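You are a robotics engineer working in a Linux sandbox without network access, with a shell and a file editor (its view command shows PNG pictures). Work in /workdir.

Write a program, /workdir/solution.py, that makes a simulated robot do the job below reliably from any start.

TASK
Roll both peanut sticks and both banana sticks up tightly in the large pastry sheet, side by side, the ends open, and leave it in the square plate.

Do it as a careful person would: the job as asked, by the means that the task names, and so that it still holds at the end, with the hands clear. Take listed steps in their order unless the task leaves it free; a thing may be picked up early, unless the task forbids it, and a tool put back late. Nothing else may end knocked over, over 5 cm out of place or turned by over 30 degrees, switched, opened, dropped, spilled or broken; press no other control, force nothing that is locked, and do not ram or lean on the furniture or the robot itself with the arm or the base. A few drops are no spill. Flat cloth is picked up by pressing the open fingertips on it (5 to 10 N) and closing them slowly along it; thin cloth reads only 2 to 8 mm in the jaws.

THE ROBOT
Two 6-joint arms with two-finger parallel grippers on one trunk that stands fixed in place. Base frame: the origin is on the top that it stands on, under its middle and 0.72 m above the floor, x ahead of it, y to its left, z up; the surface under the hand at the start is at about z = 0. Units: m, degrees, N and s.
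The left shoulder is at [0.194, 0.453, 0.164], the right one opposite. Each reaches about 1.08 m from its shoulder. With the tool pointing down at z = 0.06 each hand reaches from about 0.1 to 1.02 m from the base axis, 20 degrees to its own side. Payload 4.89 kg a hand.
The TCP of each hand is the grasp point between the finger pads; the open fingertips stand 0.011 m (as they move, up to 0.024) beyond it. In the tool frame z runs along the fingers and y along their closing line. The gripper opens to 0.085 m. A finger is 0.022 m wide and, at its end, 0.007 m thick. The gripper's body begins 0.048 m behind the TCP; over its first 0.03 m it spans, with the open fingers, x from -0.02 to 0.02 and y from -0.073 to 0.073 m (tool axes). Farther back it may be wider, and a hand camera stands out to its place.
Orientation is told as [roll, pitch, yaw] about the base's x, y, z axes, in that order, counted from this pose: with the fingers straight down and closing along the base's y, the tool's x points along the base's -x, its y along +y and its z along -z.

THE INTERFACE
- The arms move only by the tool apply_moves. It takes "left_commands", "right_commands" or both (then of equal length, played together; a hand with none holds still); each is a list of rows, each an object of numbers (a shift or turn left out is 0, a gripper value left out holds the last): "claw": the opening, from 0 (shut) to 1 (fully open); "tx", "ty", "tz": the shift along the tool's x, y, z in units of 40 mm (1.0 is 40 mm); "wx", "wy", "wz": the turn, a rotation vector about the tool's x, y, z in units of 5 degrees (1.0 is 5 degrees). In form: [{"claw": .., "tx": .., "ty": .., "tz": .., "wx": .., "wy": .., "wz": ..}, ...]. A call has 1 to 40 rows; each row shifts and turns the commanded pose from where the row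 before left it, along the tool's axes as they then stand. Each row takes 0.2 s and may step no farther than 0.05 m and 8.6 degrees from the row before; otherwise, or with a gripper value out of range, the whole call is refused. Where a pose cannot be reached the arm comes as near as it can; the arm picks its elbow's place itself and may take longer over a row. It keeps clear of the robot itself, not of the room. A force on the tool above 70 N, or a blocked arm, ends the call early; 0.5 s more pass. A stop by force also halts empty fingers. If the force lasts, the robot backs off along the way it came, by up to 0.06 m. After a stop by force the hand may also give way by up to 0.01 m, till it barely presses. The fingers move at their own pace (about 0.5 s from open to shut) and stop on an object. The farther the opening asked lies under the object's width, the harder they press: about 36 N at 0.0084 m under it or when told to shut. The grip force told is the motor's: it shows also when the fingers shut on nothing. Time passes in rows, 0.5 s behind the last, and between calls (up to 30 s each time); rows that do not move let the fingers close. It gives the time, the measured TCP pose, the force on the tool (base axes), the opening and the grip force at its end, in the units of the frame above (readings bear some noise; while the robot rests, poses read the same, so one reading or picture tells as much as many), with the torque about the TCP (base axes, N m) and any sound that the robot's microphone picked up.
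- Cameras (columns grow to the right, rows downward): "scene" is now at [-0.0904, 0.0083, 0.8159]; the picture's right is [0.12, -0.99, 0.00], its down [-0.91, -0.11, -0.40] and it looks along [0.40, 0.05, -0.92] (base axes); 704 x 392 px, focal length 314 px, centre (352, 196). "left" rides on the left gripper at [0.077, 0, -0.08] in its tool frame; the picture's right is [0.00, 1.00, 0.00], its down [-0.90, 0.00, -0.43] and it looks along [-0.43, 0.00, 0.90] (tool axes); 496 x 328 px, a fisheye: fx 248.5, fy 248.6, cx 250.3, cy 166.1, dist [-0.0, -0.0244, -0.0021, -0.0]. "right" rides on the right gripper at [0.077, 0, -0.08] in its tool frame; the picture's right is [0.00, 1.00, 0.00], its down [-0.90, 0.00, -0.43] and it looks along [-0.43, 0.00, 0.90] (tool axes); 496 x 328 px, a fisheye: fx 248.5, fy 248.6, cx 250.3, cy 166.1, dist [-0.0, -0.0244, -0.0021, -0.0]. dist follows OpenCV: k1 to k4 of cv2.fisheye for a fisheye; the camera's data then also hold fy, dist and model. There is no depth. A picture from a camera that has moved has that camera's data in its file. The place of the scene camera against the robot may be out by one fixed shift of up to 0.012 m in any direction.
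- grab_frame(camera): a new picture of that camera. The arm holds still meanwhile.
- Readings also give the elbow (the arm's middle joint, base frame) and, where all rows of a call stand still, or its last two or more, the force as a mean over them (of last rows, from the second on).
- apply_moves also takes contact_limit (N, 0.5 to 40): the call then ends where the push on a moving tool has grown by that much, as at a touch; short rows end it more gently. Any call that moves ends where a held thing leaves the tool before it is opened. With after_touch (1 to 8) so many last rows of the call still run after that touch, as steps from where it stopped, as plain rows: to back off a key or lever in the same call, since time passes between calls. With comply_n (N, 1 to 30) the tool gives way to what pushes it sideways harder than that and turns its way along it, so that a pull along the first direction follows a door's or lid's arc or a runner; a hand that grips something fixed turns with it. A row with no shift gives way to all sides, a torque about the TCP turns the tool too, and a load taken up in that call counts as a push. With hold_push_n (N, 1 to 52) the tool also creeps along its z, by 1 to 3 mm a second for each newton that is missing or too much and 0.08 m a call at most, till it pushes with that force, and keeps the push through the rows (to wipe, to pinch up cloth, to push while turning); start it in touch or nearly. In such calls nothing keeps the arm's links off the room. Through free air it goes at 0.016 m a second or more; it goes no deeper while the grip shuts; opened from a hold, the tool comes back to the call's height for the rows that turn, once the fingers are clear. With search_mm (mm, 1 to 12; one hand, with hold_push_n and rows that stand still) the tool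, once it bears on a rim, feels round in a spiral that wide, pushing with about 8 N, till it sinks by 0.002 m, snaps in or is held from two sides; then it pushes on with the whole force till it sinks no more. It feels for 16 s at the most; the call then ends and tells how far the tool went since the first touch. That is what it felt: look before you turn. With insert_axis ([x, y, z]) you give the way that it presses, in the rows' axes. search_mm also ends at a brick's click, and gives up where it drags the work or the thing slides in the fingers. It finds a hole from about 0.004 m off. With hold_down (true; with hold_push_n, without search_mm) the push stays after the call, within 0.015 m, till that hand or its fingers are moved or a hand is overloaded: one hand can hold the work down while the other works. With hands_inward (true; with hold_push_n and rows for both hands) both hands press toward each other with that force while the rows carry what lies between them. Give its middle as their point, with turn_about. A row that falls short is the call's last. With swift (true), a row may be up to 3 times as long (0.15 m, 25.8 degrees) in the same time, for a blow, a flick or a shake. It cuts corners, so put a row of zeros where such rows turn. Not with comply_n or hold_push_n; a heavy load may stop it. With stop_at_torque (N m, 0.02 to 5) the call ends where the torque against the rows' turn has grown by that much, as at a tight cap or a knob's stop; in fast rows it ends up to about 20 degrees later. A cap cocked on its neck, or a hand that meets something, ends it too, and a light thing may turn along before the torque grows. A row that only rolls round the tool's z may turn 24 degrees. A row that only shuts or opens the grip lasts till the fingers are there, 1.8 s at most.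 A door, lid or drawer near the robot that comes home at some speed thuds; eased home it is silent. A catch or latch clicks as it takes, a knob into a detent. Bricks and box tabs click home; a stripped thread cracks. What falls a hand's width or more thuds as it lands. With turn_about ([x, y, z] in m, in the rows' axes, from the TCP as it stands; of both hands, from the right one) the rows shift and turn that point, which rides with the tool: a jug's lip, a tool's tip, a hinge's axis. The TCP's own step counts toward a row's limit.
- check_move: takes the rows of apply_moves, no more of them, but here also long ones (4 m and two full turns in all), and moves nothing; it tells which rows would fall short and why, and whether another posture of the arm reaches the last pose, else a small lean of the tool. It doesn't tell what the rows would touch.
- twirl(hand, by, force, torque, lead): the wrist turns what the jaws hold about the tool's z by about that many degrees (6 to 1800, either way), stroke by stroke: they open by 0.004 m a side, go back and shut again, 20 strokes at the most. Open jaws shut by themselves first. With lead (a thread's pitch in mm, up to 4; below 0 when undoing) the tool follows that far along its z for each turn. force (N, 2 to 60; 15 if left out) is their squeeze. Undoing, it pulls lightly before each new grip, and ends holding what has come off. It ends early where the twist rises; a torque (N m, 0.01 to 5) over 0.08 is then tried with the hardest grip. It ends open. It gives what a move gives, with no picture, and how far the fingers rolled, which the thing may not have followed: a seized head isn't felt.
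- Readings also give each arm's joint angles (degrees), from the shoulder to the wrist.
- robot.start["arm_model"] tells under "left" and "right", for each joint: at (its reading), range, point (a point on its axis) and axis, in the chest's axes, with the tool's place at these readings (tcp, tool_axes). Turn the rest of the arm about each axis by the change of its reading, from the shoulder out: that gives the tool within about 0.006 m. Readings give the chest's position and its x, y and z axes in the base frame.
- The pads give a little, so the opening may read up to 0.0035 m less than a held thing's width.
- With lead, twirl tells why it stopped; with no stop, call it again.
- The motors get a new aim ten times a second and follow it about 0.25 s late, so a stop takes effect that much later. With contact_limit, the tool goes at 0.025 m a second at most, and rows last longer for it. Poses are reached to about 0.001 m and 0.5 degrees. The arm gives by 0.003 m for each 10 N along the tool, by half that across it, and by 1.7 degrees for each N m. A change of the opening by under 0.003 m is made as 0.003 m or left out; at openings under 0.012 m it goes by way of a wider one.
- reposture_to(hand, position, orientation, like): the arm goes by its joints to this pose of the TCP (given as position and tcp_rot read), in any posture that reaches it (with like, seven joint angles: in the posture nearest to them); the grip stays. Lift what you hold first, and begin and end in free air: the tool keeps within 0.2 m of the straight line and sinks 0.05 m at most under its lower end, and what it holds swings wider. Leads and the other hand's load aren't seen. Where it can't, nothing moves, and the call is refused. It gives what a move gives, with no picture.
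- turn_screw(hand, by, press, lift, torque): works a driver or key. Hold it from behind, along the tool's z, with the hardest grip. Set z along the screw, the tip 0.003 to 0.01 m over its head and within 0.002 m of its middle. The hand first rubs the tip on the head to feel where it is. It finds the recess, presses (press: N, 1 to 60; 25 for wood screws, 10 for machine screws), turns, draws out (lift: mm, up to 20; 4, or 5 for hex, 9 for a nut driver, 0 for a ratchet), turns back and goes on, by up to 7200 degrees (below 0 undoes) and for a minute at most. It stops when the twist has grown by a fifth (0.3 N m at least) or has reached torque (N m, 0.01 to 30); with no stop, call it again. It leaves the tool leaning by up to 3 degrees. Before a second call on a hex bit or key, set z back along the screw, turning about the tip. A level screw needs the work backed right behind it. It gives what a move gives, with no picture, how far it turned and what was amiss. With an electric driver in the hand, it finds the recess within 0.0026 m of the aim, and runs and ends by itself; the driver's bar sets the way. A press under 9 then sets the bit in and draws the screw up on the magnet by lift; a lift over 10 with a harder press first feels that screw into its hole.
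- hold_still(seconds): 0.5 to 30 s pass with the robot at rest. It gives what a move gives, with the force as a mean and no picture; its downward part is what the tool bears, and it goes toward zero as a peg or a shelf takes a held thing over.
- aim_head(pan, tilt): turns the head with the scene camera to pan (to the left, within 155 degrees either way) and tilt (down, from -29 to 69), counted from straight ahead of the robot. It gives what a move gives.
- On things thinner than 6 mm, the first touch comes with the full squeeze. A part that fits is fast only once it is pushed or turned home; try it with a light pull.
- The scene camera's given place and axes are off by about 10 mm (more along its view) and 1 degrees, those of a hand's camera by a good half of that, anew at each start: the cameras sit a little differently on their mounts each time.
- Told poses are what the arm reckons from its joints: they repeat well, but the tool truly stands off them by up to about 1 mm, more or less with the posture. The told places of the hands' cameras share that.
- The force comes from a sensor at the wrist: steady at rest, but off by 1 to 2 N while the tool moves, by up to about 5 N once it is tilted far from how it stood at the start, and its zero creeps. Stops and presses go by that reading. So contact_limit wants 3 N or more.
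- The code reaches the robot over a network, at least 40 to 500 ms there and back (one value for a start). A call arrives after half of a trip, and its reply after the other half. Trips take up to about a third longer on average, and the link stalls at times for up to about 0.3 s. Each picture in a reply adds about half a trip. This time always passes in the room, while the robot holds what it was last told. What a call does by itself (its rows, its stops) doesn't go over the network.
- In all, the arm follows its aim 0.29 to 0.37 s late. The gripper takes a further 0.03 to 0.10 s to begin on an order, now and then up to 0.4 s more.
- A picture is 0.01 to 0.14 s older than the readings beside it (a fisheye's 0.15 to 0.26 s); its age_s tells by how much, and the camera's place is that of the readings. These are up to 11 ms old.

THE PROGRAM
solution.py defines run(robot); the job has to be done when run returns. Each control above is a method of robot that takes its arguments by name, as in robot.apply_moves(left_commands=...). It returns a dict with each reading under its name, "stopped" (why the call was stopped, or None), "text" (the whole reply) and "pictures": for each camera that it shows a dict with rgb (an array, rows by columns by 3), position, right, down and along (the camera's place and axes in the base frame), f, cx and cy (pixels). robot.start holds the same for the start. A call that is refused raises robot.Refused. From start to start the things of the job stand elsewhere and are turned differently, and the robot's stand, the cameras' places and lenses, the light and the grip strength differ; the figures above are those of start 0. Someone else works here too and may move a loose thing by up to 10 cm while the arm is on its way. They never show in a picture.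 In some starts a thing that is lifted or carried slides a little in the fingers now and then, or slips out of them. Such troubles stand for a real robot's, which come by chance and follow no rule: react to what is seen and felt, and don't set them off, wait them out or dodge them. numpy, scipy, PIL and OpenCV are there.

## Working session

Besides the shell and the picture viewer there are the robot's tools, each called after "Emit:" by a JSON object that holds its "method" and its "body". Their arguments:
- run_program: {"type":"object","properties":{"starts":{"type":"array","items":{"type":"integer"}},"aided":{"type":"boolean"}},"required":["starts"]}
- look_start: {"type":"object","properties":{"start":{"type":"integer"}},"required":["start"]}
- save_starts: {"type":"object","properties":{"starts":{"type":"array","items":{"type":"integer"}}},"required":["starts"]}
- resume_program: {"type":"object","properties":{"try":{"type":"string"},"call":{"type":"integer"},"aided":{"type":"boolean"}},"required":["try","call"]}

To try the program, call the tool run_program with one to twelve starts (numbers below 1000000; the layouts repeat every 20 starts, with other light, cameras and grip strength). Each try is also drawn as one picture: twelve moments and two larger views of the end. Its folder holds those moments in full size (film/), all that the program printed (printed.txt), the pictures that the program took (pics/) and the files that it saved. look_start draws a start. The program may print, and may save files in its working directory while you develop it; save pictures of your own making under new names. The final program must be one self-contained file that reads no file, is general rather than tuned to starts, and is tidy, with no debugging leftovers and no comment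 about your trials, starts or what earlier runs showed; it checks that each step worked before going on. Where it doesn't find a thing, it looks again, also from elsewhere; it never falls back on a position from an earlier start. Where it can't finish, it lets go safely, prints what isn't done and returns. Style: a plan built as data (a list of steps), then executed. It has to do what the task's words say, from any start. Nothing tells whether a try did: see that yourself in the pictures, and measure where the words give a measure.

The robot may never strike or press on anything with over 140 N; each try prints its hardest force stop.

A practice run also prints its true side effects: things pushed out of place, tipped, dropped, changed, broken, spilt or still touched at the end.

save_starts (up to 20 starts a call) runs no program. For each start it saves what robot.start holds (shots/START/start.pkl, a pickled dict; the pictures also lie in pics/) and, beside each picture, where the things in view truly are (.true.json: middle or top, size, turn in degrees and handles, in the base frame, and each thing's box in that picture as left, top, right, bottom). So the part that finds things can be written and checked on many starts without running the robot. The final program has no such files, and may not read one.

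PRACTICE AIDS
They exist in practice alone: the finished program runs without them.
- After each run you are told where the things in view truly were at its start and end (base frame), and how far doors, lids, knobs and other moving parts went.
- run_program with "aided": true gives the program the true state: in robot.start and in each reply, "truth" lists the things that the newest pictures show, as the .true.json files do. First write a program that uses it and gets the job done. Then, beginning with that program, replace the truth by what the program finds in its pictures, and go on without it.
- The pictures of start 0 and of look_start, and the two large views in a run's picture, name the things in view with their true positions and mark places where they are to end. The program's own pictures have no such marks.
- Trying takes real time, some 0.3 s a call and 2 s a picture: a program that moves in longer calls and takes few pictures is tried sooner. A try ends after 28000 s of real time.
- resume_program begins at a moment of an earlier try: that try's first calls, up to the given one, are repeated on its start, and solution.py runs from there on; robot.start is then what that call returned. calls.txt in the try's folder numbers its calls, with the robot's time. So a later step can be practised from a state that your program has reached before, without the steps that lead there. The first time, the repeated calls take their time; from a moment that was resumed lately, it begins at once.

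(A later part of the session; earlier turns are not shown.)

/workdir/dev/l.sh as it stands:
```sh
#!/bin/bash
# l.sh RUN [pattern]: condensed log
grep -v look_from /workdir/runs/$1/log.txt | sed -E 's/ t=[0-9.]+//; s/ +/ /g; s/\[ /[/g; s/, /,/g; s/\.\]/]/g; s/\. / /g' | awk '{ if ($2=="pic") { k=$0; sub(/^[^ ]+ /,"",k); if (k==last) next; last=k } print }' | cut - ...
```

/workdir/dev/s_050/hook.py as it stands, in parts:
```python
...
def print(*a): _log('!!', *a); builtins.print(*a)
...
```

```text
start 510: the program ran to its end; ended at 266 s after 145 calls; force stops 0; side effects: none; picture: runs/053_start510/film.png
truly, at the start (base frame, m): plate top [0.48, -0.151, 0.004], turned 90.0 degrees; large pastry sheet middle [0.25, 0.043, 0.008], its own corners [[0.167, 0.125, 0.008], [0.14, 0.003, 0.008], [0.334, -0.039, 0.008], [0.36, 0.083, 0.008]], 100% lying open; peanut stick middle [0.24, 0.333, 0.012], turned 4.0 degrees; peanut stick middle [0.242, 0.292, 0.012], turned 4.0 degrees; banana stick middle [0.245, 0.251, 0.012], turned 4.0 degrees; banana stick middle [0.248, 0.21, 0.012], turned 4.0 degrees; wide bowl middle [0.462, 0.073, 0.041], turned 90.0 degrees; pastry wrapper middle [0.483, 0.06, 0.011], its own corners [[0.51, 0.041, 0.022], [0.496, 0.085, 0.009], [0.455, 0.077, 0.008], [0.466, 0.039, 0.01]], 100% lying open; pastry wrapper middle [0.462, 0.064, 0.01], its own corners [[0.491, 0.054, 0.012], [0.475, 0.09, 0.008], [0.436, 0.077, 0.006], [0.453, 0.034, 0.01]], 100% lying open; pastry wrapper middle [0.466, 0.053, 0.009], its own corners [[0.494, 0.036, 0.015], [0.487, 0.075, 0.008], [0.439, 0.069, 0.005], [0.443, 0.031, 0.01]], 100% lying open; pastry wrapper middle [0.469, 0.066, 0.01], its own corners [[0.505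, 0.062, 0.014], [0.477, 0.097, 0.006], [0.435, 0.071, 0.006], [0.457, 0.034, 0.01]], 100% lying open; pastry wrapper middle [0.475, 0.049, 0.008], its own corners [[0.499, 0.033, 0.019], [0.501, 0.071, 0.006], [0.445, 0.065, 0.005], [0.454, 0.028, 0.01]], 100% lying open; pastry wrapper middle [0.48, 0.066, 0.009], its own corners [[0.514, 0.048, 0.023], [0.493, 0.091, 0.008], [0.448, 0.084, 0.006], [0.462, 0.042, 0.008]], 100% lying open; pastry wrapper middle [0.462, 0.068, 0.009], its own corners [[0.487, 0.051, 0.011], [0.484, 0.094, 0.006], [0.439, 0.082, 0.006], [0.437, 0.043, 0.006]], 100% lying open; pastry wrapper middle [0.464, 0.044, 0.006], its own corners [[0.485, 0.035, 0.007], [0.466, 0.072, 0.004], [0.442, 0.052, 0.004], [0.461, 0.019, 0.019]], 100% lying open; pastry wrapper middle [0.484, 0.073, 0.008], its own corners [[0.517, 0.057, 0.022], [0.499, 0.096, 0.011], [0.452, 0.088, 0.006], [0.464, 0.049, 0.008]], 100% lying open
truly, at the end (base frame, m): plate top [0.479, -0.151, 0.004], turned 90.0 degrees; large pastry sheet middle [0.477, -0.153, 0.025], its own corners [[0.51, -0.211, 0.035], [0.423, -0.127, 0.031], [0.45, -0.092, 0.021], [0.534, -0.182, 0.02]], 25% lying open; peanut stick middle [0.481, -0.15, 0.013], turned -46.0 degrees; peanut stick middle [0.469, -0.161, 0.013], turned -46.0 degrees; square plate middle [0.48, -0.151, 0.018], turned 90.0 degrees; peanut roll middle [0.514, -0.115, 0.009], turned 123.0 degrees; peanut roll middle [0.521, -0.104, 0.009], turned 123.0 degrees; peanut roll middle [0.53, -0.097, 0.009], turned 123.0 degrees; peanut roll middle [0.538, -0.091, 0.011], turned 126.0 degrees; wide bowl middle [0.462, 0.073, 0.041], turned 90.0 degrees; pastry wrapper middle [0.462, 0.064, 0.01], its own corners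 [[0.491, 0.054, 0.012], [0.475, 0.09, 0.008], [0.436, 0.077, 0.006], [0.453, 0.034, 0.01]], 100% lying open; pastry wrapper middle [0.483, 0.06, 0.011], its own corners [[0.51, 0.041, 0.022], [0.496, 0.085, 0.009], [0.455, 0.077, 0.008], [0.466, 0.039, 0.01]], 100% lying open; pastry wrapper middle [0.469, 0.066, 0.01], its own corners [[0.505, 0.062, 0.014], [0.477, 0.097, 0.006], [0.435, 0.071, 0.006], [0.457, 0.034, 0.01]], 100% lying open; pastry wrapper middle [0.48, 0.066, 0.009], its own corners [[0.514, 0.048, 0.023], [0.493, 0.091, 0.008], [0.448, 0.084, 0.006], [0.462, 0.042, 0.008]], 100% lying open; pastry wrapper middle [0.484, 0.073, 0.008], its own corners [[0.517, 0.057, 0.022], [0.499, 0.096, 0.011], [0.452, 0.088, 0.006], [0.464, 0.049, 0.008]], 100% lying open; pastry wrapper middle [0.481, 0.077, 0.007], its own corners [[0.516, 0.066, 0.02], [0.495, 0.106, 0.012], [0.445, 0.085, 0.005], [0.463, 0.05, 0.008]], 100% lying open
The roll lies in the plate.

start 511: the program ran to its end; ended at 223 s after 150 calls; force stops 0; side effects: none; picture: runs/053_start511/film.png
truly, at the start (base frame, m): plate top [0.48, -0.151, 0.004], turned 90.0 degrees; large pastry sheet middle [0.243, 0.052, 0.008], its own corners [[0.146, 0.118, 0.008], [0.142, -0.007, 0.008], [0.34, -0.014, 0.008], [0.344, 0.111, 0.008]], 100% lying open; peanut stick middle [0.243, 0.344, 0.012], turned 0.0 degrees; peanut stick middle [0.243, 0.303, 0.012], turned 0.0 degrees; banana stick middle [0.243, 0.262, 0.012], turned 0.0 degrees; banana stick middle [0.243, 0.221, 0.012], turned 0.0 degrees; wide bowl middle [0.462, 0.073, 0.041], turned 90.0 degrees; pastry wrapper middle [0.462, 0.064, 0.01], its own corners [[0.491, 0.054, 0.012], [0.475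, 0.09, 0.008], [0.436, 0.077, 0.006], [0.453, 0.034, 0.01]], 100% lying open; pastry wrapper middle [0.469, 0.066, 0.01], its own corners [[0.505, 0.062, 0.014], [0.477, 0.097, 0.006], [0.435, 0.071, 0.006], [0.457, 0.034, 0.01]], 100% lying open; pastry wrapper middle [0.483, 0.06, 0.011], its own corners [[0.51, 0.041, 0.022], [0.496, 0.085, 0.009], [0.455, 0.077, 0.008], [0.466, 0.039, 0.01]], 100% lying open; pastry wrapper middle [0.498, 0.088, 0.01], its own corners [[0.517, 0.068, 0.02], [0.508, 0.111, 0.027], [0.481, 0.107, 0.004], [0.481, 0.062, 0.004]], 93% lying open; pastry wrapper middle [0.462, 0.068, 0.009], its own corners [[0.487, 0.051, 0.011], [0.484, 0.094, 0.006], [0.439, 0.082, 0.006], [0.437, 0.043, 0.006]], 100% lying open; pastry wrapper middle [0.48, 0.066, 0.009], its own corners [[0.514, 0.048, 0.023], [0.493, 0.091, 0.008], [0.448, 0.084, 0.006], [0.462, 0.042, 0.008]], 100% lying open; pastry wrapper middle [0.484, 0.073, 0.008], its own corners [[0.517, 0.057, 0.022], [0.499, 0.096, 0.011], [0.452, 0.088, 0.006], [0.464, 0.049, 0.008]], 100% lying open; pastry wrapper middle [0.481, 0.077, 0.007], its own corners [[0.516, 0.066, 0.02], [0.495, 0.106, 0.012], [0.445, 0.085, 0.005], [0.463, 0.05, 0.008]], 100% lying open; pastry wrapper middle [0.466, 0.053, 0.009], its own corners [[0.494, 0.036, 0.015], [0.487, 0.075, 0.008], [0.439, 0.069, 0.005], [0.443, 0.031, 0.01]], 100% lying open
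truly, at the end (base frame, m): large pastry sheet middle [0.475, -0.152, 0.025], its own corners [[0.515, -0.203, 0.041], [0.436, -0.114, 0.034], [0.424, -0.103, 0.033], [0.515, -0.185, 0.035]], 33% lying open; peanut stick middle [0.477, -0.144, 0.013], turned -46.0 degrees; banana stick middle [0.474, -0.141, 0.029], turned -46.0 degrees; banana stick middle [0.467, -0.158, 0.013], turned -46.0 degrees; square plate middle [0.48, -0.151, 0.018], turned 90.0 degrees; peanut roll middle [0.514, -0.115, 0.009], turned 123.0 degrees; peanut roll middle [0.521, -0.104, 0.009], turned 123.0 degrees; peanut roll middle [0.53, -0.097, 0.009], turned 123.0 degrees; peanut roll middle [0.538, -0.091, 0.011], turned 126.0 degrees; pastry wrapper middle [0.466, 0.053, 0.009], its own corners [[0.494, 0.036, 0.015], [0.487, 0.075, 0.008], [0.439, 0.069, 0.005], [0.443, 0.031, 0.01]], 100% lying open; pastry wrapper middle [0.475, 0.049, 0.008], its own corners [[0.499, 0.033, 0.019], [0.501, 0.071, 0.006], [0.445, 0.065, 0.005], [0.454, 0.028, 0.01]], 100% lying open; wide bowl middle [0.462, 0.073, 0.041], turned 90.0 degrees; pastry wrapper middle [0.462, 0.064, 0.01], its own corners [[0.491, 0.054, 0.012], [0.475, 0.09, 0.008], [0.436, 0.077, 0.006], [0.453, 0.034, 0.01]], 100% lying open; pastry wrapper middle [0.483, 0.06, 0.011], its own corners [[0.51, 0.041, 0.022], [0.496, 0.085, 0.009], [0.455, 0.077, 0.008], [0.466, 0.039, 0.01]], 100% lying open; pastry wrapper middle [0.469, 0.066, 0.01], its own corners [[0.505, 0.062, 0.014], [0.477, 0.097, 0.006], [0.435, 0.071, 0.006], [0.457, 0.034, 0.01]], 100% lying open; pastry wrapper middle [0.462, 0.068, 0.009], its own corners [[0.487, 0.051, 0.011], [0.484, 0.094, 0.006], [0.439, 0.082, 0.006], [0.437, 0.043, 0.006]],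 100% lying open
Could not leave the roll tightly closed: the roll has come open.
Could not leave the roll tightly closed: the roll has come open.
Not done: leave the roll tightly closed.

start 513: the program ran to its end; ended at 198 s after 133 calls; force stops 0; side effects: none; picture: runs/053_start513/film.png
truly, at the start (base frame, m): plate top [0.43, -0.251, 0.004], turned 90.0 degrees; large pastry sheet middle [0.221, -0.03, 0.008], its own corners [[0.122, 0.033, 0.008], [0.122, -0.092, 0.008], [0.32, -0.092, 0.008], [0.32, 0.033, 0.008]], 100% lying open; peanut stick middle [0.193, 0.244, 0.012], turned 0.0 degrees; peanut stick middle [0.193, 0.203, 0.012], turned 0.0 degrees; banana stick middle [0.193, 0.162, 0.012], turned 0.0 degrees; banana stick middle [0.193, 0.121, 0.012], turned 0.0 degrees; peanut roll middle [0.569, -0.018, 0.009], turned 106.0 degrees; wide bowl middle [0.412, -0.027, 0.041], turned 90.0 degrees; container lid middle [0.586, -0.013, 0.003], turned 88.0 degrees; pastry wrapper middle [0.448, -0.012, 0.01], its own corners [[0.467, -0.032, 0.02], [0.458, 0.011, 0.027], [0.431, 0.007, 0.004], [0.431, -0.037, 0.004]], 93% lying open; pastry wrapper middle [0.433, -0.04, 0.011], its own corners [[0.46, -0.059, 0.022], [0.446, -0.015, 0.009], [0.405, -0.023, 0.008], [0.416, -0.061, 0.01]], 100% lying open; pastry wrapper middle [0.434, -0.027, 0.008], its own corners [[0.467, -0.042, 0.022], [0.449, -0.003, 0.011], [0.402, -0.012, 0.006], [0.414, -0.051, 0.008]], 100% lying open; pastry wrapper middle [0.43, -0.034, 0.009], its own corners [[0.464, -0.052, 0.023], [0.443, -0.009, 0.008], [0.398, -0.016, 0.006], [0.412, -0.057, 0.008]], 100% lying open; pastry wrapper middle [0.425, -0.051, 0.008], its own corners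 [[0.449, -0.066, 0.019], [0.451, -0.029, 0.006], [0.395, -0.035, 0.005], [0.404, -0.072, 0.01]], 100% lying open; pastry wrapper middle [0.431, -0.023, 0.007], its own corners [[0.466, -0.033, 0.02], [0.445, 0.007, 0.012], [0.395, -0.014, 0.005], [0.413, -0.05, 0.008]], 100% lying open; pastry wrapper middle [0.419, -0.034, 0.01], its own corners [[0.455, -0.038, 0.014], [0.427, -0.003, 0.006], [0.385, -0.029, 0.006], [0.407, -0.066, 0.01]], 100% lying open
truly, at the end (base frame, m): plate top [0.43, -0.251, 0.004], turned 90.0 degrees; large pastry sheet middle [0.426, -0.25, 0.023], its own corners [[0.459, -0.304, 0.037], [0.374, -0.219, 0.036], [0.399, -0.19, 0.021], [0.485, -0.28, 0.021]], 26% lying open; peanut stick middle [0.428, -0.247, 0.013], turned -45.0 degrees; peanut stick middle [0.416, -0.258, 0.013], turned -45.0 degrees; square plate middle [0.43, -0.251, 0.018], turned 90.0 degrees; peanut roll middle [0.464, -0.215, 0.009], turned 123.0 degrees; peanut roll middle [0.471, -0.204, 0.009], turned 123.0 degrees; peanut roll middle [0.48, -0.197, 0.009], turned 123.0 degrees; peanut roll middle [0.488, -0.191, 0.011], turned 126.0 degrees; wide bowl middle [0.412, -0.027, 0.041], turned 90.0 degrees; pastry wrapper middle [0.412, -0.035, 0.01], its own corners [[0.441, -0.046, 0.012], [0.425, -0.01, 0.008], [0.386, -0.022, 0.006], [0.403, -0.066, 0.01]], 100% lying open; pastry wrapper middle [0.419, -0.034, 0.01], its own corners [[0.455, -0.038, 0.014], [0.427, -0.003, 0.006], [0.385, -0.029, 0.006], [0.407, -0.066, 0.01]], 100% lying open; pastry wrapper middle [0.433, -0.04, 0.011], its own corners [[0.46, -0.059, 0.022], [0.446, -0.015, 0.009], [0.405, -0.023, 0.008], [0.416, -0.061, 0.01]], 100% lying open; pastry wrapper middle [0.43, -0.034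, 0.009], its own corners [[0.464, -0.052, 0.023], [0.443, -0.009, 0.008], [0.398, -0.016, 0.006], [0.412, -0.057, 0.008]], 100% lying open; pastry wrapper middle [0.434, -0.027, 0.008], its own corners [[0.467, -0.042, 0.022], [0.449, -0.003, 0.011], [0.402, -0.012, 0.006], [0.414, -0.051, 0.008]], 100% lying open; pastry wrapper middle [0.431, -0.023, 0.007], its own corners [[0.466, -0.033, 0.02], [0.445, 0.007, 0.012], [0.395, -0.014, 0.005], [0.413, -0.05, 0.008]], 100% lying open
The roll lies in the plate.

start 514: the program ran to its end; ended at 289 s after 201 calls; force stops 0; side effects: none; picture: runs/053_start514/film.png
truly, at the start (base frame, m): plate top [0.43, -0.251, 0.004], turned 90.0 degrees; large pastry sheet middle [0.203, -0.035, 0.008], its own corners [[0.104, 0.028, 0.008], [0.103, -0.097, 0.008], [0.301, -0.098, 0.008], [0.302, 0.027, 0.008]], 100% lying open; peanut stick middle [0.193, 0.244, 0.012], turned 0.0 degrees; peanut stick middle [0.193, 0.203, 0.012], turned 0.0 degrees; banana stick middle [0.193, 0.162, 0.012], turned 0.0 degrees; banana stick middle [0.193, 0.121, 0.012], turned 0.0 degrees; peanut roll middle [0.569, -0.019, 0.009], turned 106.0 degrees; container lid middle [0.586, -0.013, 0.003], turned 88.0 degrees; wide bowl middle [0.412, -0.027, 0.041], turned 90.0 degrees; pastry wrapper middle [0.448, -0.012, 0.01], its own corners [[0.467, -0.032, 0.02], [0.458, 0.011, 0.027], [0.431, 0.007, 0.004], [0.431, -0.038, 0.004]], 93% lying open; pastry wrapper middle [0.433, -0.04, 0.011], its own corners [[0.46, -0.059, 0.022], [0.446, -0.015, 0.009], [0.405, -0.023, 0.008], [0.416, -0.061, 0.01]], 100% lying open; pastry wrapper middle [0.434, -0.027, 0.008], its own corners [[0.467, -0.043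, 0.022], [0.449, -0.004, 0.011], [0.402, -0.012, 0.006], [0.414, -0.051, 0.008]], 100% lying open; pastry wrapper middle [0.43, -0.034, 0.009], its own corners [[0.464, -0.052, 0.023], [0.443, -0.009, 0.008], [0.398, -0.016, 0.006], [0.412, -0.058, 0.008]], 100% lying open; pastry wrapper middle [0.431, -0.023, 0.007], its own corners [[0.466, -0.034, 0.02], [0.445, 0.006, 0.012], [0.395, -0.015, 0.005], [0.413, -0.05, 0.008]], 100% lying open; pastry wrapper middle [0.425, -0.051, 0.008], its own corners [[0.449, -0.067, 0.019], [0.451, -0.029, 0.006], [0.395, -0.035, 0.005], [0.404, -0.072, 0.01]], 100% lying open; pastry wrapper middle [0.419, -0.034, 0.01], its own corners [[0.455, -0.038, 0.014], [0.427, -0.003, 0.006], [0.385, -0.029, 0.006], [0.407, -0.066, 0.01]], 100% lying open
truly, at the end (base frame, m): plate top [0.429, -0.251, 0.004], turned 90.0 degrees; large pastry sheet middle [0.414, -0.262, 0.01], its own corners [[0.456, -0.287, 0.021], [0.415, -0.175, 0.008], [0.322, -0.268, 0.035], [0.396, -0.355, 0.035]], 74% lying open; peanut stick middle [0.443, -0.238, 0.013], turned -48.0 degrees; peanut stick middle [0.411, -0.266, 0.013], turned -47.0 degrees; banana stick middle [0.383, -0.292, 0.013], turned -46.0 degrees; banana stick middle [0.432, -0.261, 0.013], turned -47.0 degrees; square plate middle [0.43, -0.251, 0.018], turned 90.0 degrees; peanut roll middle [0.464, -0.215, 0.009], turned 123.0 degrees; peanut roll middle [0.471, -0.204, 0.009], turned 123.0 degrees; peanut roll middle [0.48, -0.197, 0.009], turned 123.0 degrees; peanut roll middle [0.488, -0.191, 0.011], turned 126.0 degrees; wide bowl middle [0.412, -0.027, 0.041], turned 90.0 degrees; pastry wrapper middle [0.414, -0.056, 0.006], its own corners [[0.435, -0.065, 0.007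], [0.416, -0.028, 0.004], [0.392, -0.048, 0.004], [0.411, -0.081, 0.019]], 100% lying open; pastry wrapper middle [0.425, -0.051, 0.008], its own corners [[0.449, -0.067, 0.019], [0.451, -0.029, 0.006], [0.395, -0.035, 0.005], [0.404, -0.072, 0.01]], 100% lying open; pastry wrapper middle [0.416, -0.047, 0.009], its own corners [[0.444, -0.064, 0.015], [0.437, -0.025, 0.008], [0.389, -0.031, 0.005], [0.393, -0.069, 0.01]], 100% lying open; pastry wrapper middle [0.433, -0.04, 0.011], its own corners [[0.46, -0.059, 0.022], [0.446, -0.015, 0.009], [0.405, -0.023, 0.008], [0.416, -0.061, 0.01]], 100% lying open
Could not put the roll in the plate: the roll slipped from the fingers.
Could not put the roll in the plate: a closed roll is not to be seen.
Could not put the roll in the plate: a closed roll is not to be seen.
Could not put the roll in the plate: a closed roll is not to be seen.
Could not put the roll in the plate: a closed roll is not to be seen.
Not done: put the roll in the plate; leave the roll tightly closed.
```

```bash
cd /workdir; for r in 500 503; do echo "#### $r"; dev/l.sh 053_start$r 150 | sed -n '/turn the sheet round/,/wind the outer/p' | grep -E 'seen|==|!!|squeeze|pinch| wind |clasp_' ; done
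```

```text
#### 500
== turn the sheet round call 37
 seen the spread sheet [B(181.0,61.2,8 y6.8 203.2x199.8) B(184.0,53.8,8 y280.7 190.6x123.0) True]
 seen the spread sheet [B(181.1,61.2,8 y6.8 203.2x199.8) B(190.5,42.3,8 y113.0 188.9x122.2) True]
 seen the spread sheet [B(181.3,61.4,8 y6.9 203.2x199.8) B(183.4,43.8,8 y97.7 188.1x123.0) True]
== lay the peanut sticks on the sheet call 52
 seen a peanut stick [B(194.4,302.0,4 y-0.1 90.8x13.3) B(194.4,342.7,4 y0.1 90.8x13.0)]
[63] squeeze l3 p=[203.2 321.9 32.6] r=[0.0,36.1,0.1] F=[2.2,0.6,-3.1] w=32.5 g=3.1 
 seen a peanut stick [B(180.1,62.0,9 y8.3 92.4x15.7) B(182.3,46.4,9 y8.0 92.2x15.7)]
== lay the banana sticks on them call 68
 seen a banana stick [B(193.9,219.7,4 y0.2 90.8x15.0) B(194.4,260.5,4 y-0.1 91.8x15.1)]
[76] squeeze l3 p=[195.1 239.3 31.4] r=[0.0,20.3,-0.2] F=[1.4,0.1,-1.5] w=31.3 g=4.7 
 seen a banana stick [B(179.3,62.6,25 y7.7 93.1x16.5) B(181.3,46.1,25 y7.4 92.9x16.5)]
== press the sticks together call 81
[82] clasp_pile l2 p=[182.1 54.3 71.9] r=[0.0,-0.2,7.7] F=[0.3,0.0,0.1] w=45.3 g=0.1 
[84] clasp_pile l2 p=[182.3 54 34.4] r=[-0.1,-0.2,7.7] F=[0.2,-0.8,0.0] w=36.3 g=0.0 
[85] squeeze l3 p=[182.2 54 34.3] r=[-0.1,-0.2,7.7] F=[0.4,-1.0,0.0] w=32.9 g=2.1 
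[86] clasp_pile l7 p=[181.8 55.3 83.3] r=[0.2,0.2,7.7] F=[0.1,-0.3,-0.4] w=39.7 g=0.1 
== wind the inner flap round the sticks call 86
 seen the sheet's end 81.02
[90] pinch_lip l11 p=[171.5 132.6 35.7] r=[0.2,0.2,7.8] F=[0.3,-0.2,-0.2] w=0.0 g=31.9 
[92] wind l15 p=[187.2 18.9 58 ] r=[60.2,0.2,7.8] F=[0.7,-0.9,0.1] w=0.0 g=32.3 
[93] wind l12 p=[184.8 29.8 99.6] r=[-0.2,-0.3,7.7] F=[0.2,-0.4,-0.6] w=13.9 g=0.0 
 seen the pastry [92.19 75.67 1.00]
!! Could not wind the inner flap round the sticks: the inner flap does not lie over the sticks.
 seen the sheet's end 80.97
[101] pinch_lip l11 p=[170.8 133.6 35.3] r=[0.0,0.2,7.7] F=[0.4,-0.1,0.0] w=0.9 g=40.0 
[103] wind l15 p=[187.1 18.9 57.1] r=[59.9,-0.3,7.6] F=[0.9,-1.1,0.1] w=0.3 g=39.6 
[104] wind l12 p=[185.5 29.7 100.1] r=[-0.2,-0.1,7.8] F=[0.5,-0.8,-0.5] w=13.9 g=0.2 
 seen the pastry [92.52 20.66 0.00]
== wind the outer flap round them call 107
#### 503
== turn the sheet round call 43
 seen the spread sheet [B(250.2,0.8,8 y0.7 202.4x198.9) B(252.9,-10.1,8 y271.0 194.2x122.4) True]
 seen the spread sheet [B(250.2,0.9,8 y0.7 202.4x198.9) B(252.3,-18.5,8 y103.2 194.0x122.6) True]
 seen the spread sheet [B(250.3,0.8,8 y0.6 202.4x198.9) B(251.1,-15.6,8 y91.8 193.1x122.5) True]
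== lay the peanut sticks on the sheet call 58
 seen a peanut stick [B(238.1,234.4,4 y3.1 90.8x13.8) B(235.8,275.0,4 y3.0 91.6x13.8)]
[66] squeeze l3 p=[238.4 254.6 32.4] r=[-0.1,20.1,3.3] F=[-1.7,0.4,3.2] w=32.4 g=3.2 
 seen a peanut stick [B(252.2,-14.8,9 y1.9 92.9x15.9) B(251.2,1.1,9 y2.1 93.0x15.9)]
== lay the banana sticks on them call 71
 seen a banana stick [B(241.9,152.3,4 y2.7 91.6x15.5) B(239.9,193.0,4 y2.8 91.7x15.4)]
[79] squeeze l3 p=[241.8 172.7 32.8] r=[0.0,20.2,2.9] F=[-0.7,0.2,-0.3] w=31.2 g=3.0 
 seen a banana stick [B(245.5,1.0,25 y0.4 98.7x18.9) B(247.3,-18.9,25 y-0.3 94.9x21.6)]
== press the sticks together call 84
[85] clasp_pile l2 p=[251.1 -7.1 71 ] r=[0.1,-0.1,1.7] F=[-0.6,-0.8,-0.2] w=44.9 g=0.1 
[87] clasp_pile l2 p=[251.5 -7.3 35.4] r=[0.1,-0.1,1.7] F=[-0.5,-0.2,0.4] w=36.0 g=0.1 
[88] squeeze l3 p=[250.7 -6.7 35 ] r=[0.1,-0.2,1.7] F=[0.4,-0.5,1.9] w=32.8 g=2.3 
[89] clasp_pile l7 p=[250.7 -6.8 82.5] r=[0.0,0.0,1.7] F=[0.4,-0.6,-0.3] w=39.6 g=0.0 
== wind the inner flap round the sticks call 89
 seen the sheet's end 88.19
[93] pinch_lip l11 p=[248.6 70.6 36.3] r=[0.1,0.1,1.7] F=[-0.9,-0.5,0.0] w=0.0 g=29.6 
[95] wind l15 p=[252 -43.6 57 ] r=[59.8,0.0,1.5] F=[0.0,-0.9,0.0] w=0.0 g=29.3 
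[96] wind l12 p=[251.2 -31.9 100 ] r=[-0.1,-0.2,2.0] F=[-0.3,-1.1,0.5] w=14.0 g=0.1 
 seen the pastry [92.21 78.56 1.00]
!! Could not wind the inner flap round the sticks: the inner flap does not lie over the sticks.
 seen the sheet's end 88.07
[104] pinch_lip l11 p=[247.9 71.9 35.8] r=[0.0,0.3,1.5] F=[-0.9,0.0,0.0] w=0.0 g=29.3 
[106] wind l15 p=[252.2 -43.1 57.7] r=[60.2,0.2,1.4] F=[0.2,-0.7,-0.6] w=0.0 g=29.4 
[107] wind l12 p=[251.3 -32.2 100.4] r=[0.0,0.3,1.4] F=[-0.3,-0.6,-0.3] w=14.4 g=0.0 
 seen the pastry [92.30 78.56 1.00]
!! Could not wind the inner flap round the sticks: the inner flap does not lie over the sticks.
 seen the sheet's end 87.94
[115] pinch_lip l11 p=[247.9 71.5 35.1] r=[0.3,-0.1,2.0] F=[0.0,-0.1,0.2] w=0.0 g=29.9 
[117] wind l15 p=[252.5 -43.4 56.5] r=[60.3,-0.1,1.7] F=[0.1,0.0,-0.4] w=0.0 g=30.3 
[118] wind l12 p=[250.9 -32.5 99.7] r=[-0.4,-0.3,2.1] F=[-0.8,-0.9,0.2] w=14.0 g=0.2 
 seen the pastry [92.27 77.96 1.00]
!! Could not wind the inner flap round the sticks: the inner flap does not lie over the sticks.
 seen the sheet's end 88.04
[130] wind l15 p=[250.8 -31.1 61.7] r=[60.0,0.1,1.6] F=[0.5,-0.8,-0.2] w=2.0 g=30.2 
[131] wind l12 p=[250.5 -20.7 99.8] r=[0.0,-0.2,1.8] F=[-0.2,-0.9,-0.3] w=14.0 g=0.2 
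 seen the pastry [89.55 19.47 0.06]
== wind the outer flap round them call 134
```

```bash
cd /workdir; for r in 511 514; do echo "#### $r"; dev/l.sh 053_start$r 170 | sed -n '/press the sticks/,$p' | grep -v -E 'pic|let_go' | head -60; done
```

```text
#### 511
== press the sticks together call 72
[73] clasp_pile l2 p=[243 46.9 71.1] r=[0.1,0.0,-1.5] F=[0.1,0.2,0.6] w=45.4 g=0.2 
[74] descend l8 p=[243.3 47 33.4] r=[0.0,0.0,-1.5] F=[-0.2,0.1,0.5] w=45.4 g=0.4 
[75] clasp_pile l2 p=[243.2 46.8 34.6] r=[0.0,0.0,-1.5] F=[-0.4,-0.3,0.1] w=36.0 g=0.4 
[76] squeeze l3 p=[243.2 46.8 34.7] r=[0.0,-0.1,-1.5] F=[-0.4,0.1,0.5] w=32.8 g=2.7 
[77] clasp_pile l7 p=[243.1 46.8 82.9] r=[-0.1,-0.1,-1.5] F=[-0.3,0.0,-0.5] w=38.9 g=0.1 
== wind the inner flap round the sticks call 77
 seen the sheet's end 81.04
[81] pinch_lip l11 p=[246.7 125 36 ] r=[0.1,0.1,-1.5] F=[0.2,0.6,0.3] w=1.1 g=35.3 
[83] wind l15 p=[242.3 10 57.3] r=[59.9,-0.2,-1.2] F=[0.8,2.3,3.7] w=1.1 g=36.1 
[84] wind l12 p=[242.3 20.9 99.9] r=[-0.3,-0.3,-1.3] F=[-0.4,0.1,-0.4] w=14.0 g=0.0 
 seen the pastry [90.87 23.47 0.00]
== wind the outer flap round them call 87
 seen the sheet's end 104.25
[91] scoop l6 p=[241.1 -61.1 34.7] r=[19.7,-0.2,-1.3] F=[0.5,0.6,1.5] w=22.3 g=0.1 
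[92] scoop l14 p=[240.8 -59.9 35.9] r=[34.8,0.1,-1.4] F=[0.8,1.7,1.9] w=1.1 g=36.2 
[93] check<wind left hand would fall short: row 11,12,13 (row 11: the arm would meet the robot's body; short by 0.007 m and 6.0 degrees; another
[94] check<wind left hand would fall short: row 11,12 (row 11: the arm would meet the robot's body; short by 0.009 m and 6.0 degrees; another pos
[95] check<wind left hand would fall short: row 11 (row 11: the arm would meet the robot's body; short by 0.012 m and 8.0 degrees; no clear postur
[96] check<wind left hand would fall short: row 10 (row 10: the arm would meet the robot's body; short by 0.005 m and 3.0 degrees; no clear postur
[98] wind l15 p=[243.8 88.1 66.6] r=[-33.1,-0.4,-1.3] F=[-2.1,-0.6,-1.2] w=1.1 g=35.8 
[99] wind l8 p=[244 86.3 88.6] r=[-0.2,-0.2,-1.4] F=[-0.5,0.9,-0.3] w=40.3 g=0.1 
 seen the pastry [21.47 27.14 0.00]
== close the roll on both sides call 102
 seen the pastry [21.45 27.22 0.00]
== tighten the roll call 105
[107] clasp_roll l4 p=[203.8 44.4 67.8] r=[-0.2,-0.2,-1.4] F=[-0.1,0.4,0.2] w=56.2 g=0.2 
[108] descend l8 p=[203.7 44.5 31.9] r=[-0.2,-0.2,-1.4] F=[-0.5,0.0,0.4] w=56.2 g=0.0 
[109] clasp_roll l5 p=[203.3 47.4 34.7] r=[-0.2,-0.2,-1.4] F=[-0.3,-0.1,0.0] w=37.1 g=0.0 
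[110] release_roll l6 p=[203.2 50.1 78.6] r=[-0.3,-0.2,-1.4] F=[-0.1,0.5,-0.1] w=60.5 g=0.1 
[112] clasp_roll l4 p=[283 43 67.7] r=[-0.2,-0.1,-1.4] F=[-0.2,0.3,0.2] w=56.5 g=0.0 
[113] descend l8 p=[283.4 42.7 31.9] r=[-0.2,-0.2,-1.4] F=[-0.3,-0.1,0.2] w=56.5 g=0.0 
[114] clasp_roll l5 p=[284 45.7 35.2] r=[-0.2,-0.2,-1.4] F=[-0.9,0.2,0.8] w=36.4 g=1.3 
[115] release_roll l6 p=[283.4 47.8 79 ] r=[-0.3,-0.2,-1.4] F=[-0.4,0.1,-0.6] w=60.1 g=0.1 
== find room in the plate call 115
 seen the plate [B(476.6,-150.7,4 y2.5 269.5x269.5) <2349>]
 landing B(473.8,-153.4,4 y-46.0 0.0x0.0)
== put the roll in the plate call 118
 seen a closed roll B(245.8,49.8,38 y177.5 128.6x43.7)
[122] clasp_roll l3 p=[243.4 44.6 68.2] r=[0.3,-0.2,-1.4] F=[-0.5,0.5,0.4] w=53.3 g=0.0 
[123] descend l8 p=[243.5 44.8 32.5] r=[0.3,-0.2,-1.4] F=[-0.3,0.2,0.5] w=53.3 g=0.0 
[124] clasp_roll l4 p=[243.9 45.8 34.9] r=[0.3,-0.2,-1.4] F=[-0.4,0.6,-0.1] w=38.5 g=0.4 
[125] squeeze l3 p=[243.9 45.9 34.7] r=[0.3,-0.2,-1.4] F=[-0.1,0.6,0.3] w=32.8 g=1.7 
[126] squeeze l2 p=[243.2 46.6 35.7] r=[-0.1,0.0,-1.4] F=[-0.3,0.4,-0.4] w=37.4 g=0.6 
[127] squeeze l3 p=[243.2 46.6 35.7] r=[-0.2,0.0,-1.4] F=[-0.4,-0.2,-0.1] w=31.0 g=0.2 
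[128] squeeze l2 p=[243.1 46.6 35.6] r=[-0.2,0.0,-1.4] F=[-0.3,0.2,-0.3] w=36.7 g=0.1 
[129] squeeze l3 p=[243.5 47.1 36.6] r=[-0.2,0.0,-1.4] F=[-0.1,0.3,-0.5] w=29.9 g=0.6 
[130] squeeze l2 p=[242.9 46.2 34.7] r=[-0.2,0.0,-1.4] F=[-0.4,0.0,-0.1] w=35.3 g=0.2 
[131] squeeze l3 p=[242.9 46.5 35.5] r=[-0.2,0.0,-1.4] F=[-0.2,0.4,-0.6] w=33.1 g=16.9 
[132] squeeze l2 p=[242.9 46.2 34.9] r=[-0.3,0.1,-1.4] F=[-0.6,-0.5,0.5] w=37.4 g=1.0 
[133] squeeze l3 p=[243.1 46.7 36.2] r=[-0.2,0.1,-1.4] F=[-1.3,2.8,6.1] w=34.9 g=14.6 
[134] squeeze l2 p=[243.1 46.4 34.5] r=[-0.2,0.1,-1.4] F=[-0.4,0.2,0.1] w=38.9 g=0.2 
[135] squeeze l3 p=[243 46.2 35 ] r=[-0.3,0.1,-1.4] F=[-0.3,0.6,-0.3] w=34.9 g=4.6 
[136] go l13 p=[473.4 -154.2 83.3] r=[-0.3,-0.1,-46.0] F=[-0.8,1.0,-1.3] w=33.8 g=2.4 
[138] go l4 p=[473.5 -152.9 30.8] r=[0.2,0.1,-46.0] F=[-0.6,0.3,-0.4] w=33.8 g=2.1 
[139] release_roll l7 p=[475 -151.3 78.3] r=[0.2,0.1,-46.0] F=[-0.6,0.5,-0.9] w=60.5 g=0.1 
 seen a closed roll B(478.3,-155.8,34 y132.5 132.4x61.0)
== leave the roll tightly closed call 142
!! Could not leave the roll tightly closed: the roll has come open.
 seen a closed roll B(478.5,-156.2,34 y132.3 131.7x61.0)
#### 514
== press the sticks together call 84
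[85] clasp_pile l2 p=[202.8 -42 70.8] r=[0.0,0.1,0.4] F=[0.5,0.1,0.1] w=44.8 g=0.1 
[86] descend l8 p=[203.5 -41 33.7] r=[-0.1,0.1,0.9] F=[0.5,-0.2,0.6] w=44.8 g=0.0 
[87] clasp_pile l2 p=[203.3 -41 34.8] r=[-0.1,0.1,0.9] F=[0.4,0.0,0.1] w=36.0 g=0.1 
[88] squeeze l3 p=[203.3 -41 34.9] r=[-0.1,0.1,0.9] F=[0.1,-0.1,0.6] w=32.9 g=1.9 
[89] clasp_pile l7 p=[203.1 -40.6 83.2] r=[-0.1,0.1,0.9] F=[0.5,-0.3,-0.2] w=39.5 g=0.1 
== wind the inner flap round the sticks call 89
 seen the sheet's end 84.92
[93] pinch_lip l11 p=[203.2 37.7 34.9] r=[0.0,-0.1,0.4] F=[0.2,-0.1,0.0] w=1.0 g=44.8 
[95] wind l15 p=[204.5 -77.6 57.7] r=[59.9,-0.1,0.6] F=[0.6,-0.1,0.6] w=1.0 g=44.2 
[96] wind l12 p=[203.1 -66.5 98.9] r=[0.0,-0.2,0.7] F=[0.3,-0.2,0.1] w=14.3 g=0.0 
 seen the pastry [91.04 20.20 0.00]
== wind the outer flap round them call 99
 seen the sheet's end 104.92
[103] scoop l6 p=[204.2 -148.7 35 ] r=[20.0,-0.1,0.8] F=[0.3,0.2,0.2] w=22.4 g=0.1 
[104] scoop l14 p=[204.9 -147.6 36.1] r=[34.9,-0.1,0.8] F=[0.3,0.7,0.2] w=1.0 g=44.8 
[105] check<wind left hand would fall short: row 12,13 (row 12: the arm would meet the robot's body; short by 0.003 m and 2.0 degrees; no clear po
[106] check<wind left hand would fall short: row 12 (row 12: the arm would meet the robot's body; short by 0.007 m and 5.0 degrees; no clear postur
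[108] wind l15 p=[202.2 4.8 63.4] r=[-44.9,-0.1,0.7] F=[0.5,-1.9,0.5] w=1.0 g=45.0 
[109] wind l10 p=[202.4 -2.1 100.2] r=[0.0,-0.2,0.7] F=[0.4,-0.2,0.0] w=14.0 g=0.0 
 seen the pastry [22.17 26.72 0.00]
== close the roll on both sides call 112
 seen the pastry [22.17 26.73 0.00]
== tighten the roll call 115
[117] clasp_roll l4 p=[162.8 -44.2 68.1] r=[-0.1,-0.3,0.6] F=[0.2,0.1,0.3] w=56.0 g=0.0 
[118] descend l8 p=[162.8 -44.1 32.1] r=[-0.1,-0.2,0.6] F=[0.4,0.1,0.6] w=56.0 g=0.0 
[119] clasp_roll l5 p=[163.4 -41.3 34.7] r=[-0.1,-0.1,0.6] F=[-0.1,-0.5,-0.1] w=35.7 g=0.5 
[120] release_roll l6 p=[162.8 -38.9 79.1] r=[-0.1,-0.1,0.6] F=[0.0,-0.1,-0.2] w=60.5 g=0.0 
[122] clasp_roll l4 p=[242.8 -43 67.5] r=[0.0,0.0,0.6] F=[0.2,-0.1,0.1] w=56.3 g=0.0 
[123] descend l8 p=[242.9 -43.3 32.2] r=[0.0,-0.1,0.6] F=[0.3,-0.1,0.6] w=56.3 g=0.0 
[124] clasp_roll l5 p=[243.1 -40.4 34.2] r=[0.0,-0.1,0.6] F=[0.0,-0.2,-0.5] w=35.3 g=1.8 
[125] release_roll l6 p=[242.7 -37.4 78.3] r=[-0.1,-0.1,0.6] F=[0.6,-0.2,-0.2] w=60.5 g=0.1 
== find room in the plate call 125
 seen the plate [B(426.7,-251.1,4 y2.4 269.8x269.8) <2342>]
 landing B(423.9,-253.9,4 y-46.1 0.0x0.0)
== put the roll in the plate call 128
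 seen a closed roll B(205.1,-40.1,38 y0.0 128.0x44.0)
[132] clasp_roll l3 p=[203.3 -42.9 68.8] r=[0.1,0.1,0.5] F=[0.2,-0.1,0.4] w=53.2 g=0.0 
[133] descend l8 p=[202.9 -43.2 32.6] r=[0.1,0.1,0.5] F=[0.0,-0.1,0.6] w=53.2 g=0.1 
[134] clasp_roll l4 p=[203.4 -42.3 34.5] r=[0.1,0.1,0.5] F=[0.4,0.0,0.0] w=38.1 g=0.4 
[135] squeeze l3 p=[203 -40.4 35.2] r=[-0.2,-0.1,0.5] F=[0.3,0.0,-0.6] w=34.7 g=4.9 
[136] go l13 p=[423.1 -253.3 85.1] r=[-0.2,-0.3,-46.2] F=[0.3,0.2,0.0] w=33.6 g=0.0 
!! Could not put the roll in the plate: the roll slipped from the fingers.
!! Could not put the roll in the plate: a closed roll is not to be seen.
!! Could not put the roll in the plate: a closed roll is not to be seen.
!! Could not put the roll in the plate: a closed roll is not to be seen.
!! Could not put the roll in the plate: a closed roll is not to be seen.
!! Not done: put the roll in the plate; leave the roll tightly closed.
```

```bash
cd /workdir; grep -A6 -E '^\[136\]' runs/053_start514/log.txt | cut -c1-250; ls runs/053_start514/film | tr '\n' ' '; sed -n '133,140p' runs/053_start514/calls.txt | cut -c1-250; grep -h ' go l13' runs/05[0-3]*/log.txt | sed -E 's/.*F=/F=/' | tr '\n' ';'; echo; grep -h -B1 ' go l13' runs/05[23]*/log.txt | grep squeeze | sed -E 's/.*w=/w=/' | tr '\n' ';'
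```

```text
[136] go l13 t=218.9 p=[ 423.1 -253.3   85.1] r=[-0.2, -0.3, -46.2] F=[0.3, 0.2, 0.0] w=33.6 g=0.0 
!! Could not put the roll in the plate: the roll slipped from the fingers.
[137] let_go l4 t=220.8 p=[ 423.  -252.9  109.1] r=[-0.2, -0.3, -46.2] F=[0.1, -0.1, -0.4] w=41.6 g=0.2 
[139] look_from l3 t=222.5 p=[ 431.5 -262.3  143.8] r=[0.1, 0.0, -46.2] F=[0.3, 0.4, 0.0] w=85.1 g=0.1 
[140] pic
[142] look_from l5 t=225.1 p=[ 448.1 -244.4  168.7] r=[0.1, -0.1, -71.1] F=[0.3, -0.4, -0.3] w=85.1 g=0.1 
[143] pic
00_0s.png 01_22s.png 02_41s.png 03_59s.png 04_77s.png 05_97s.png 06_129s.png 07_154s.png 08_185s.png 09_219s.png 10_257s.png 11_289s.png 133 206.9 s apply_moves
134 213.5 s apply_moves
135 215.5 s apply_moves
136 218.9 s apply_moves
137 220.8 s apply_moves
138 221.1 s check_move
139 222.5 s apply_moves
140 222.7 s grab_frame
F=[-0.3, 0.4, -1.0] w=34.8 g=6.8 ;F=[0.4, 0.6, -0.8] w=34.8 g=5.4 ;F=[0.3, 0.5, -1.4] w=34.8 g=4.8 ;F=[-0.5, 0.1, -0.5] w=34.7 g=5.1 ;F=[-1.4, -0.5, -0.5] w=34.7 g=5.3 ;F=[0.2, 0.6, -1.3] w=34.8 g=6.0 ;F=[0.0, 0.6, -0.5] w=34.8 g=6.9 ;F=[-0.6, 0.4, -1.3] w=34.8 g=4.6 ;F=[-0.1, -0.7, -1.1] w=34.9 g=4.9 ;F=[-0.8, 0.4, -0.2] w=34.8 g=6.1 ;F=[-0.3, 0.6, -1.7] w=34.8 g=4.1 ;F=[-0.2, 0.0, -0.9] w=34.7 g=5.1 ;F=[-1.8, -0.2, -1.5] w=34.7 g=3.4 ;F=[-0.3, 0.1, -1.4] w=34.8 g=6.7 ;F=[0.2, -0.3, -0.9] w=34.7 g=4.8 ;F=[-0.1, -0.3, -0.4] w=34.8 g=4.6 ;F=[-0.4, -0.1, -1.0] w=34.9 g=2.8 ;F=[0.0, -0.7, -0.8] w=34.9 g=3.6 ;F=[-0.5, -0.9, -0.5] w=34.7 g=7.9 ;F=[-0.4, -0.2, 0.1] w=34.8 g=6.1 ;F=[0.5, -0.1, -1.3] w=34.8 g=6.1 ;F=[-0.1, 0.8, -1.5] w=34.8 g=6.6 ;F=[-0.8, 1.0, -1.3] w=33.8 g=2.4 ;F=[0.1, 0.3, -1.1] w=34.7 g=3.7 ;F=[0.3, 0.2, 0.0] w=33.6 g=0.0 ;
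w=34.8 g=7.1 ;w=34.8 g=4.0 ;w=34.9 g=5.4 ;w=34.8 g=6.2 ;w=34.8 g=4.3 ;w=34.7 g=5.4 ;w=34.7 g=3.8 ;w=34.8 g=7.5 ;w=34.7 g=5.1 ;w=34.8 g=4.5 ;w=34.9 g=3.8 ;w=34.9 g=3.9 ;w=34.7 g=7.8 ;w=34.8 g=6.2 ;w=34.8 g=6.0 ;w=34.8 g=6.1 ;w=34.9 g=4.6 ;w=34.7 g=3.5 ;w=34.7 g=4.9 ;
```

View /workdir/runs/053_start514/film.png

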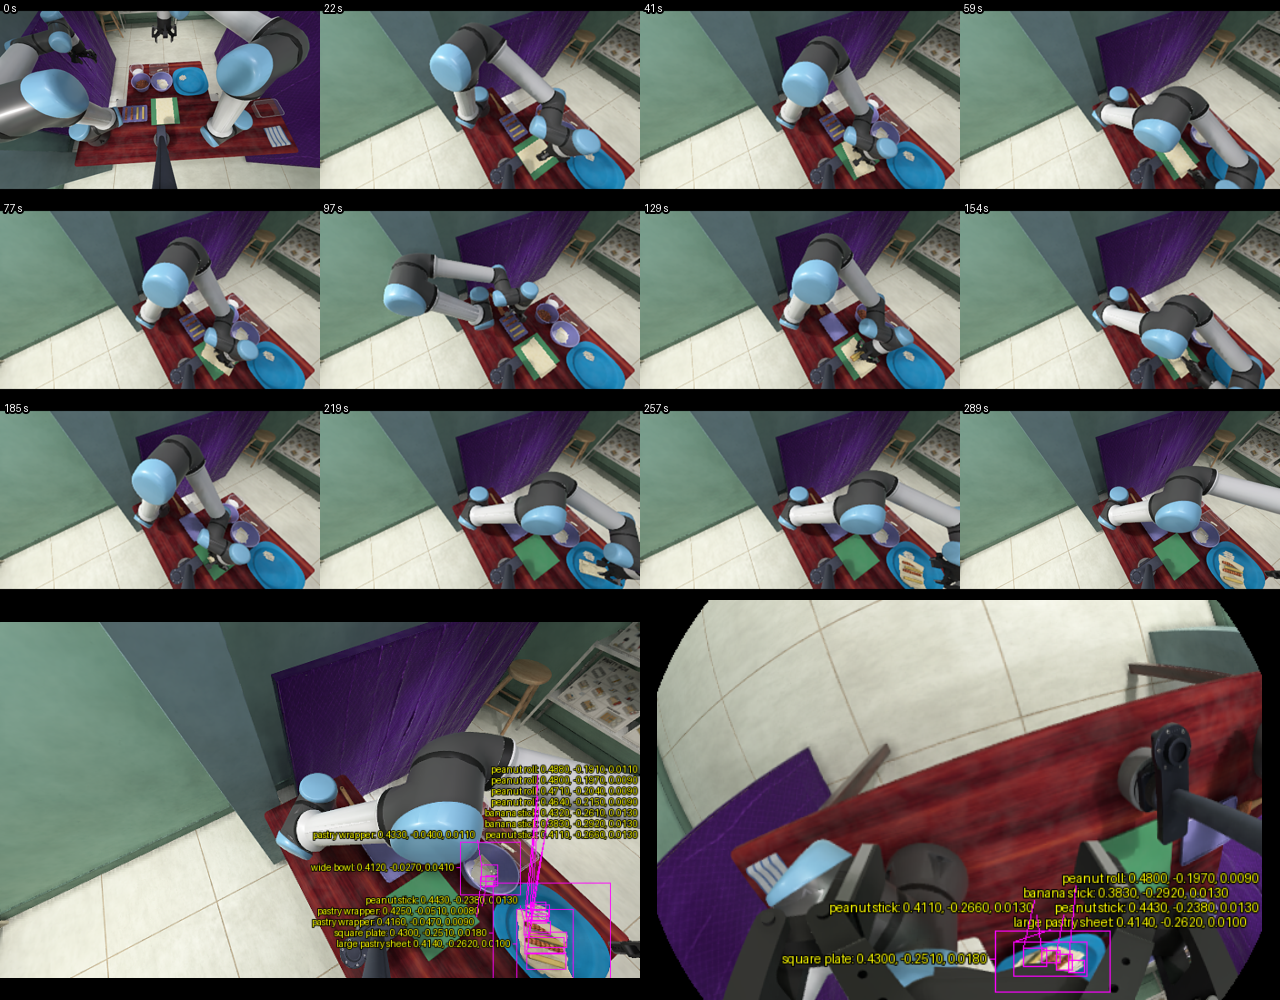

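```bash
cd /workdir; python3 - <<'EOF'
import cv2, numpy as np
a=cv2.imread('runs/053_start514/film/09_219s.png'); print(a.shape)
h,w=a.shape[:2]
c=a[int(h*0.65):, int(w*0.72):]
c=cv2.resize(c,None,fx=3,fy=3,interpolation=cv2.INTER_CUBIC)
b=cv2.imread('runs/053_start514/v140_serve.png')[::-1,::-1]
b=cv2.resize(b,(int(b.shape[1]*c.shape[0]/b.shape[0]),c.shape[0]))
cv2.imwrite('/tmp/a.png',np.hstack([c,b]))
EOF
```

```text
(400, 640, 3)
```

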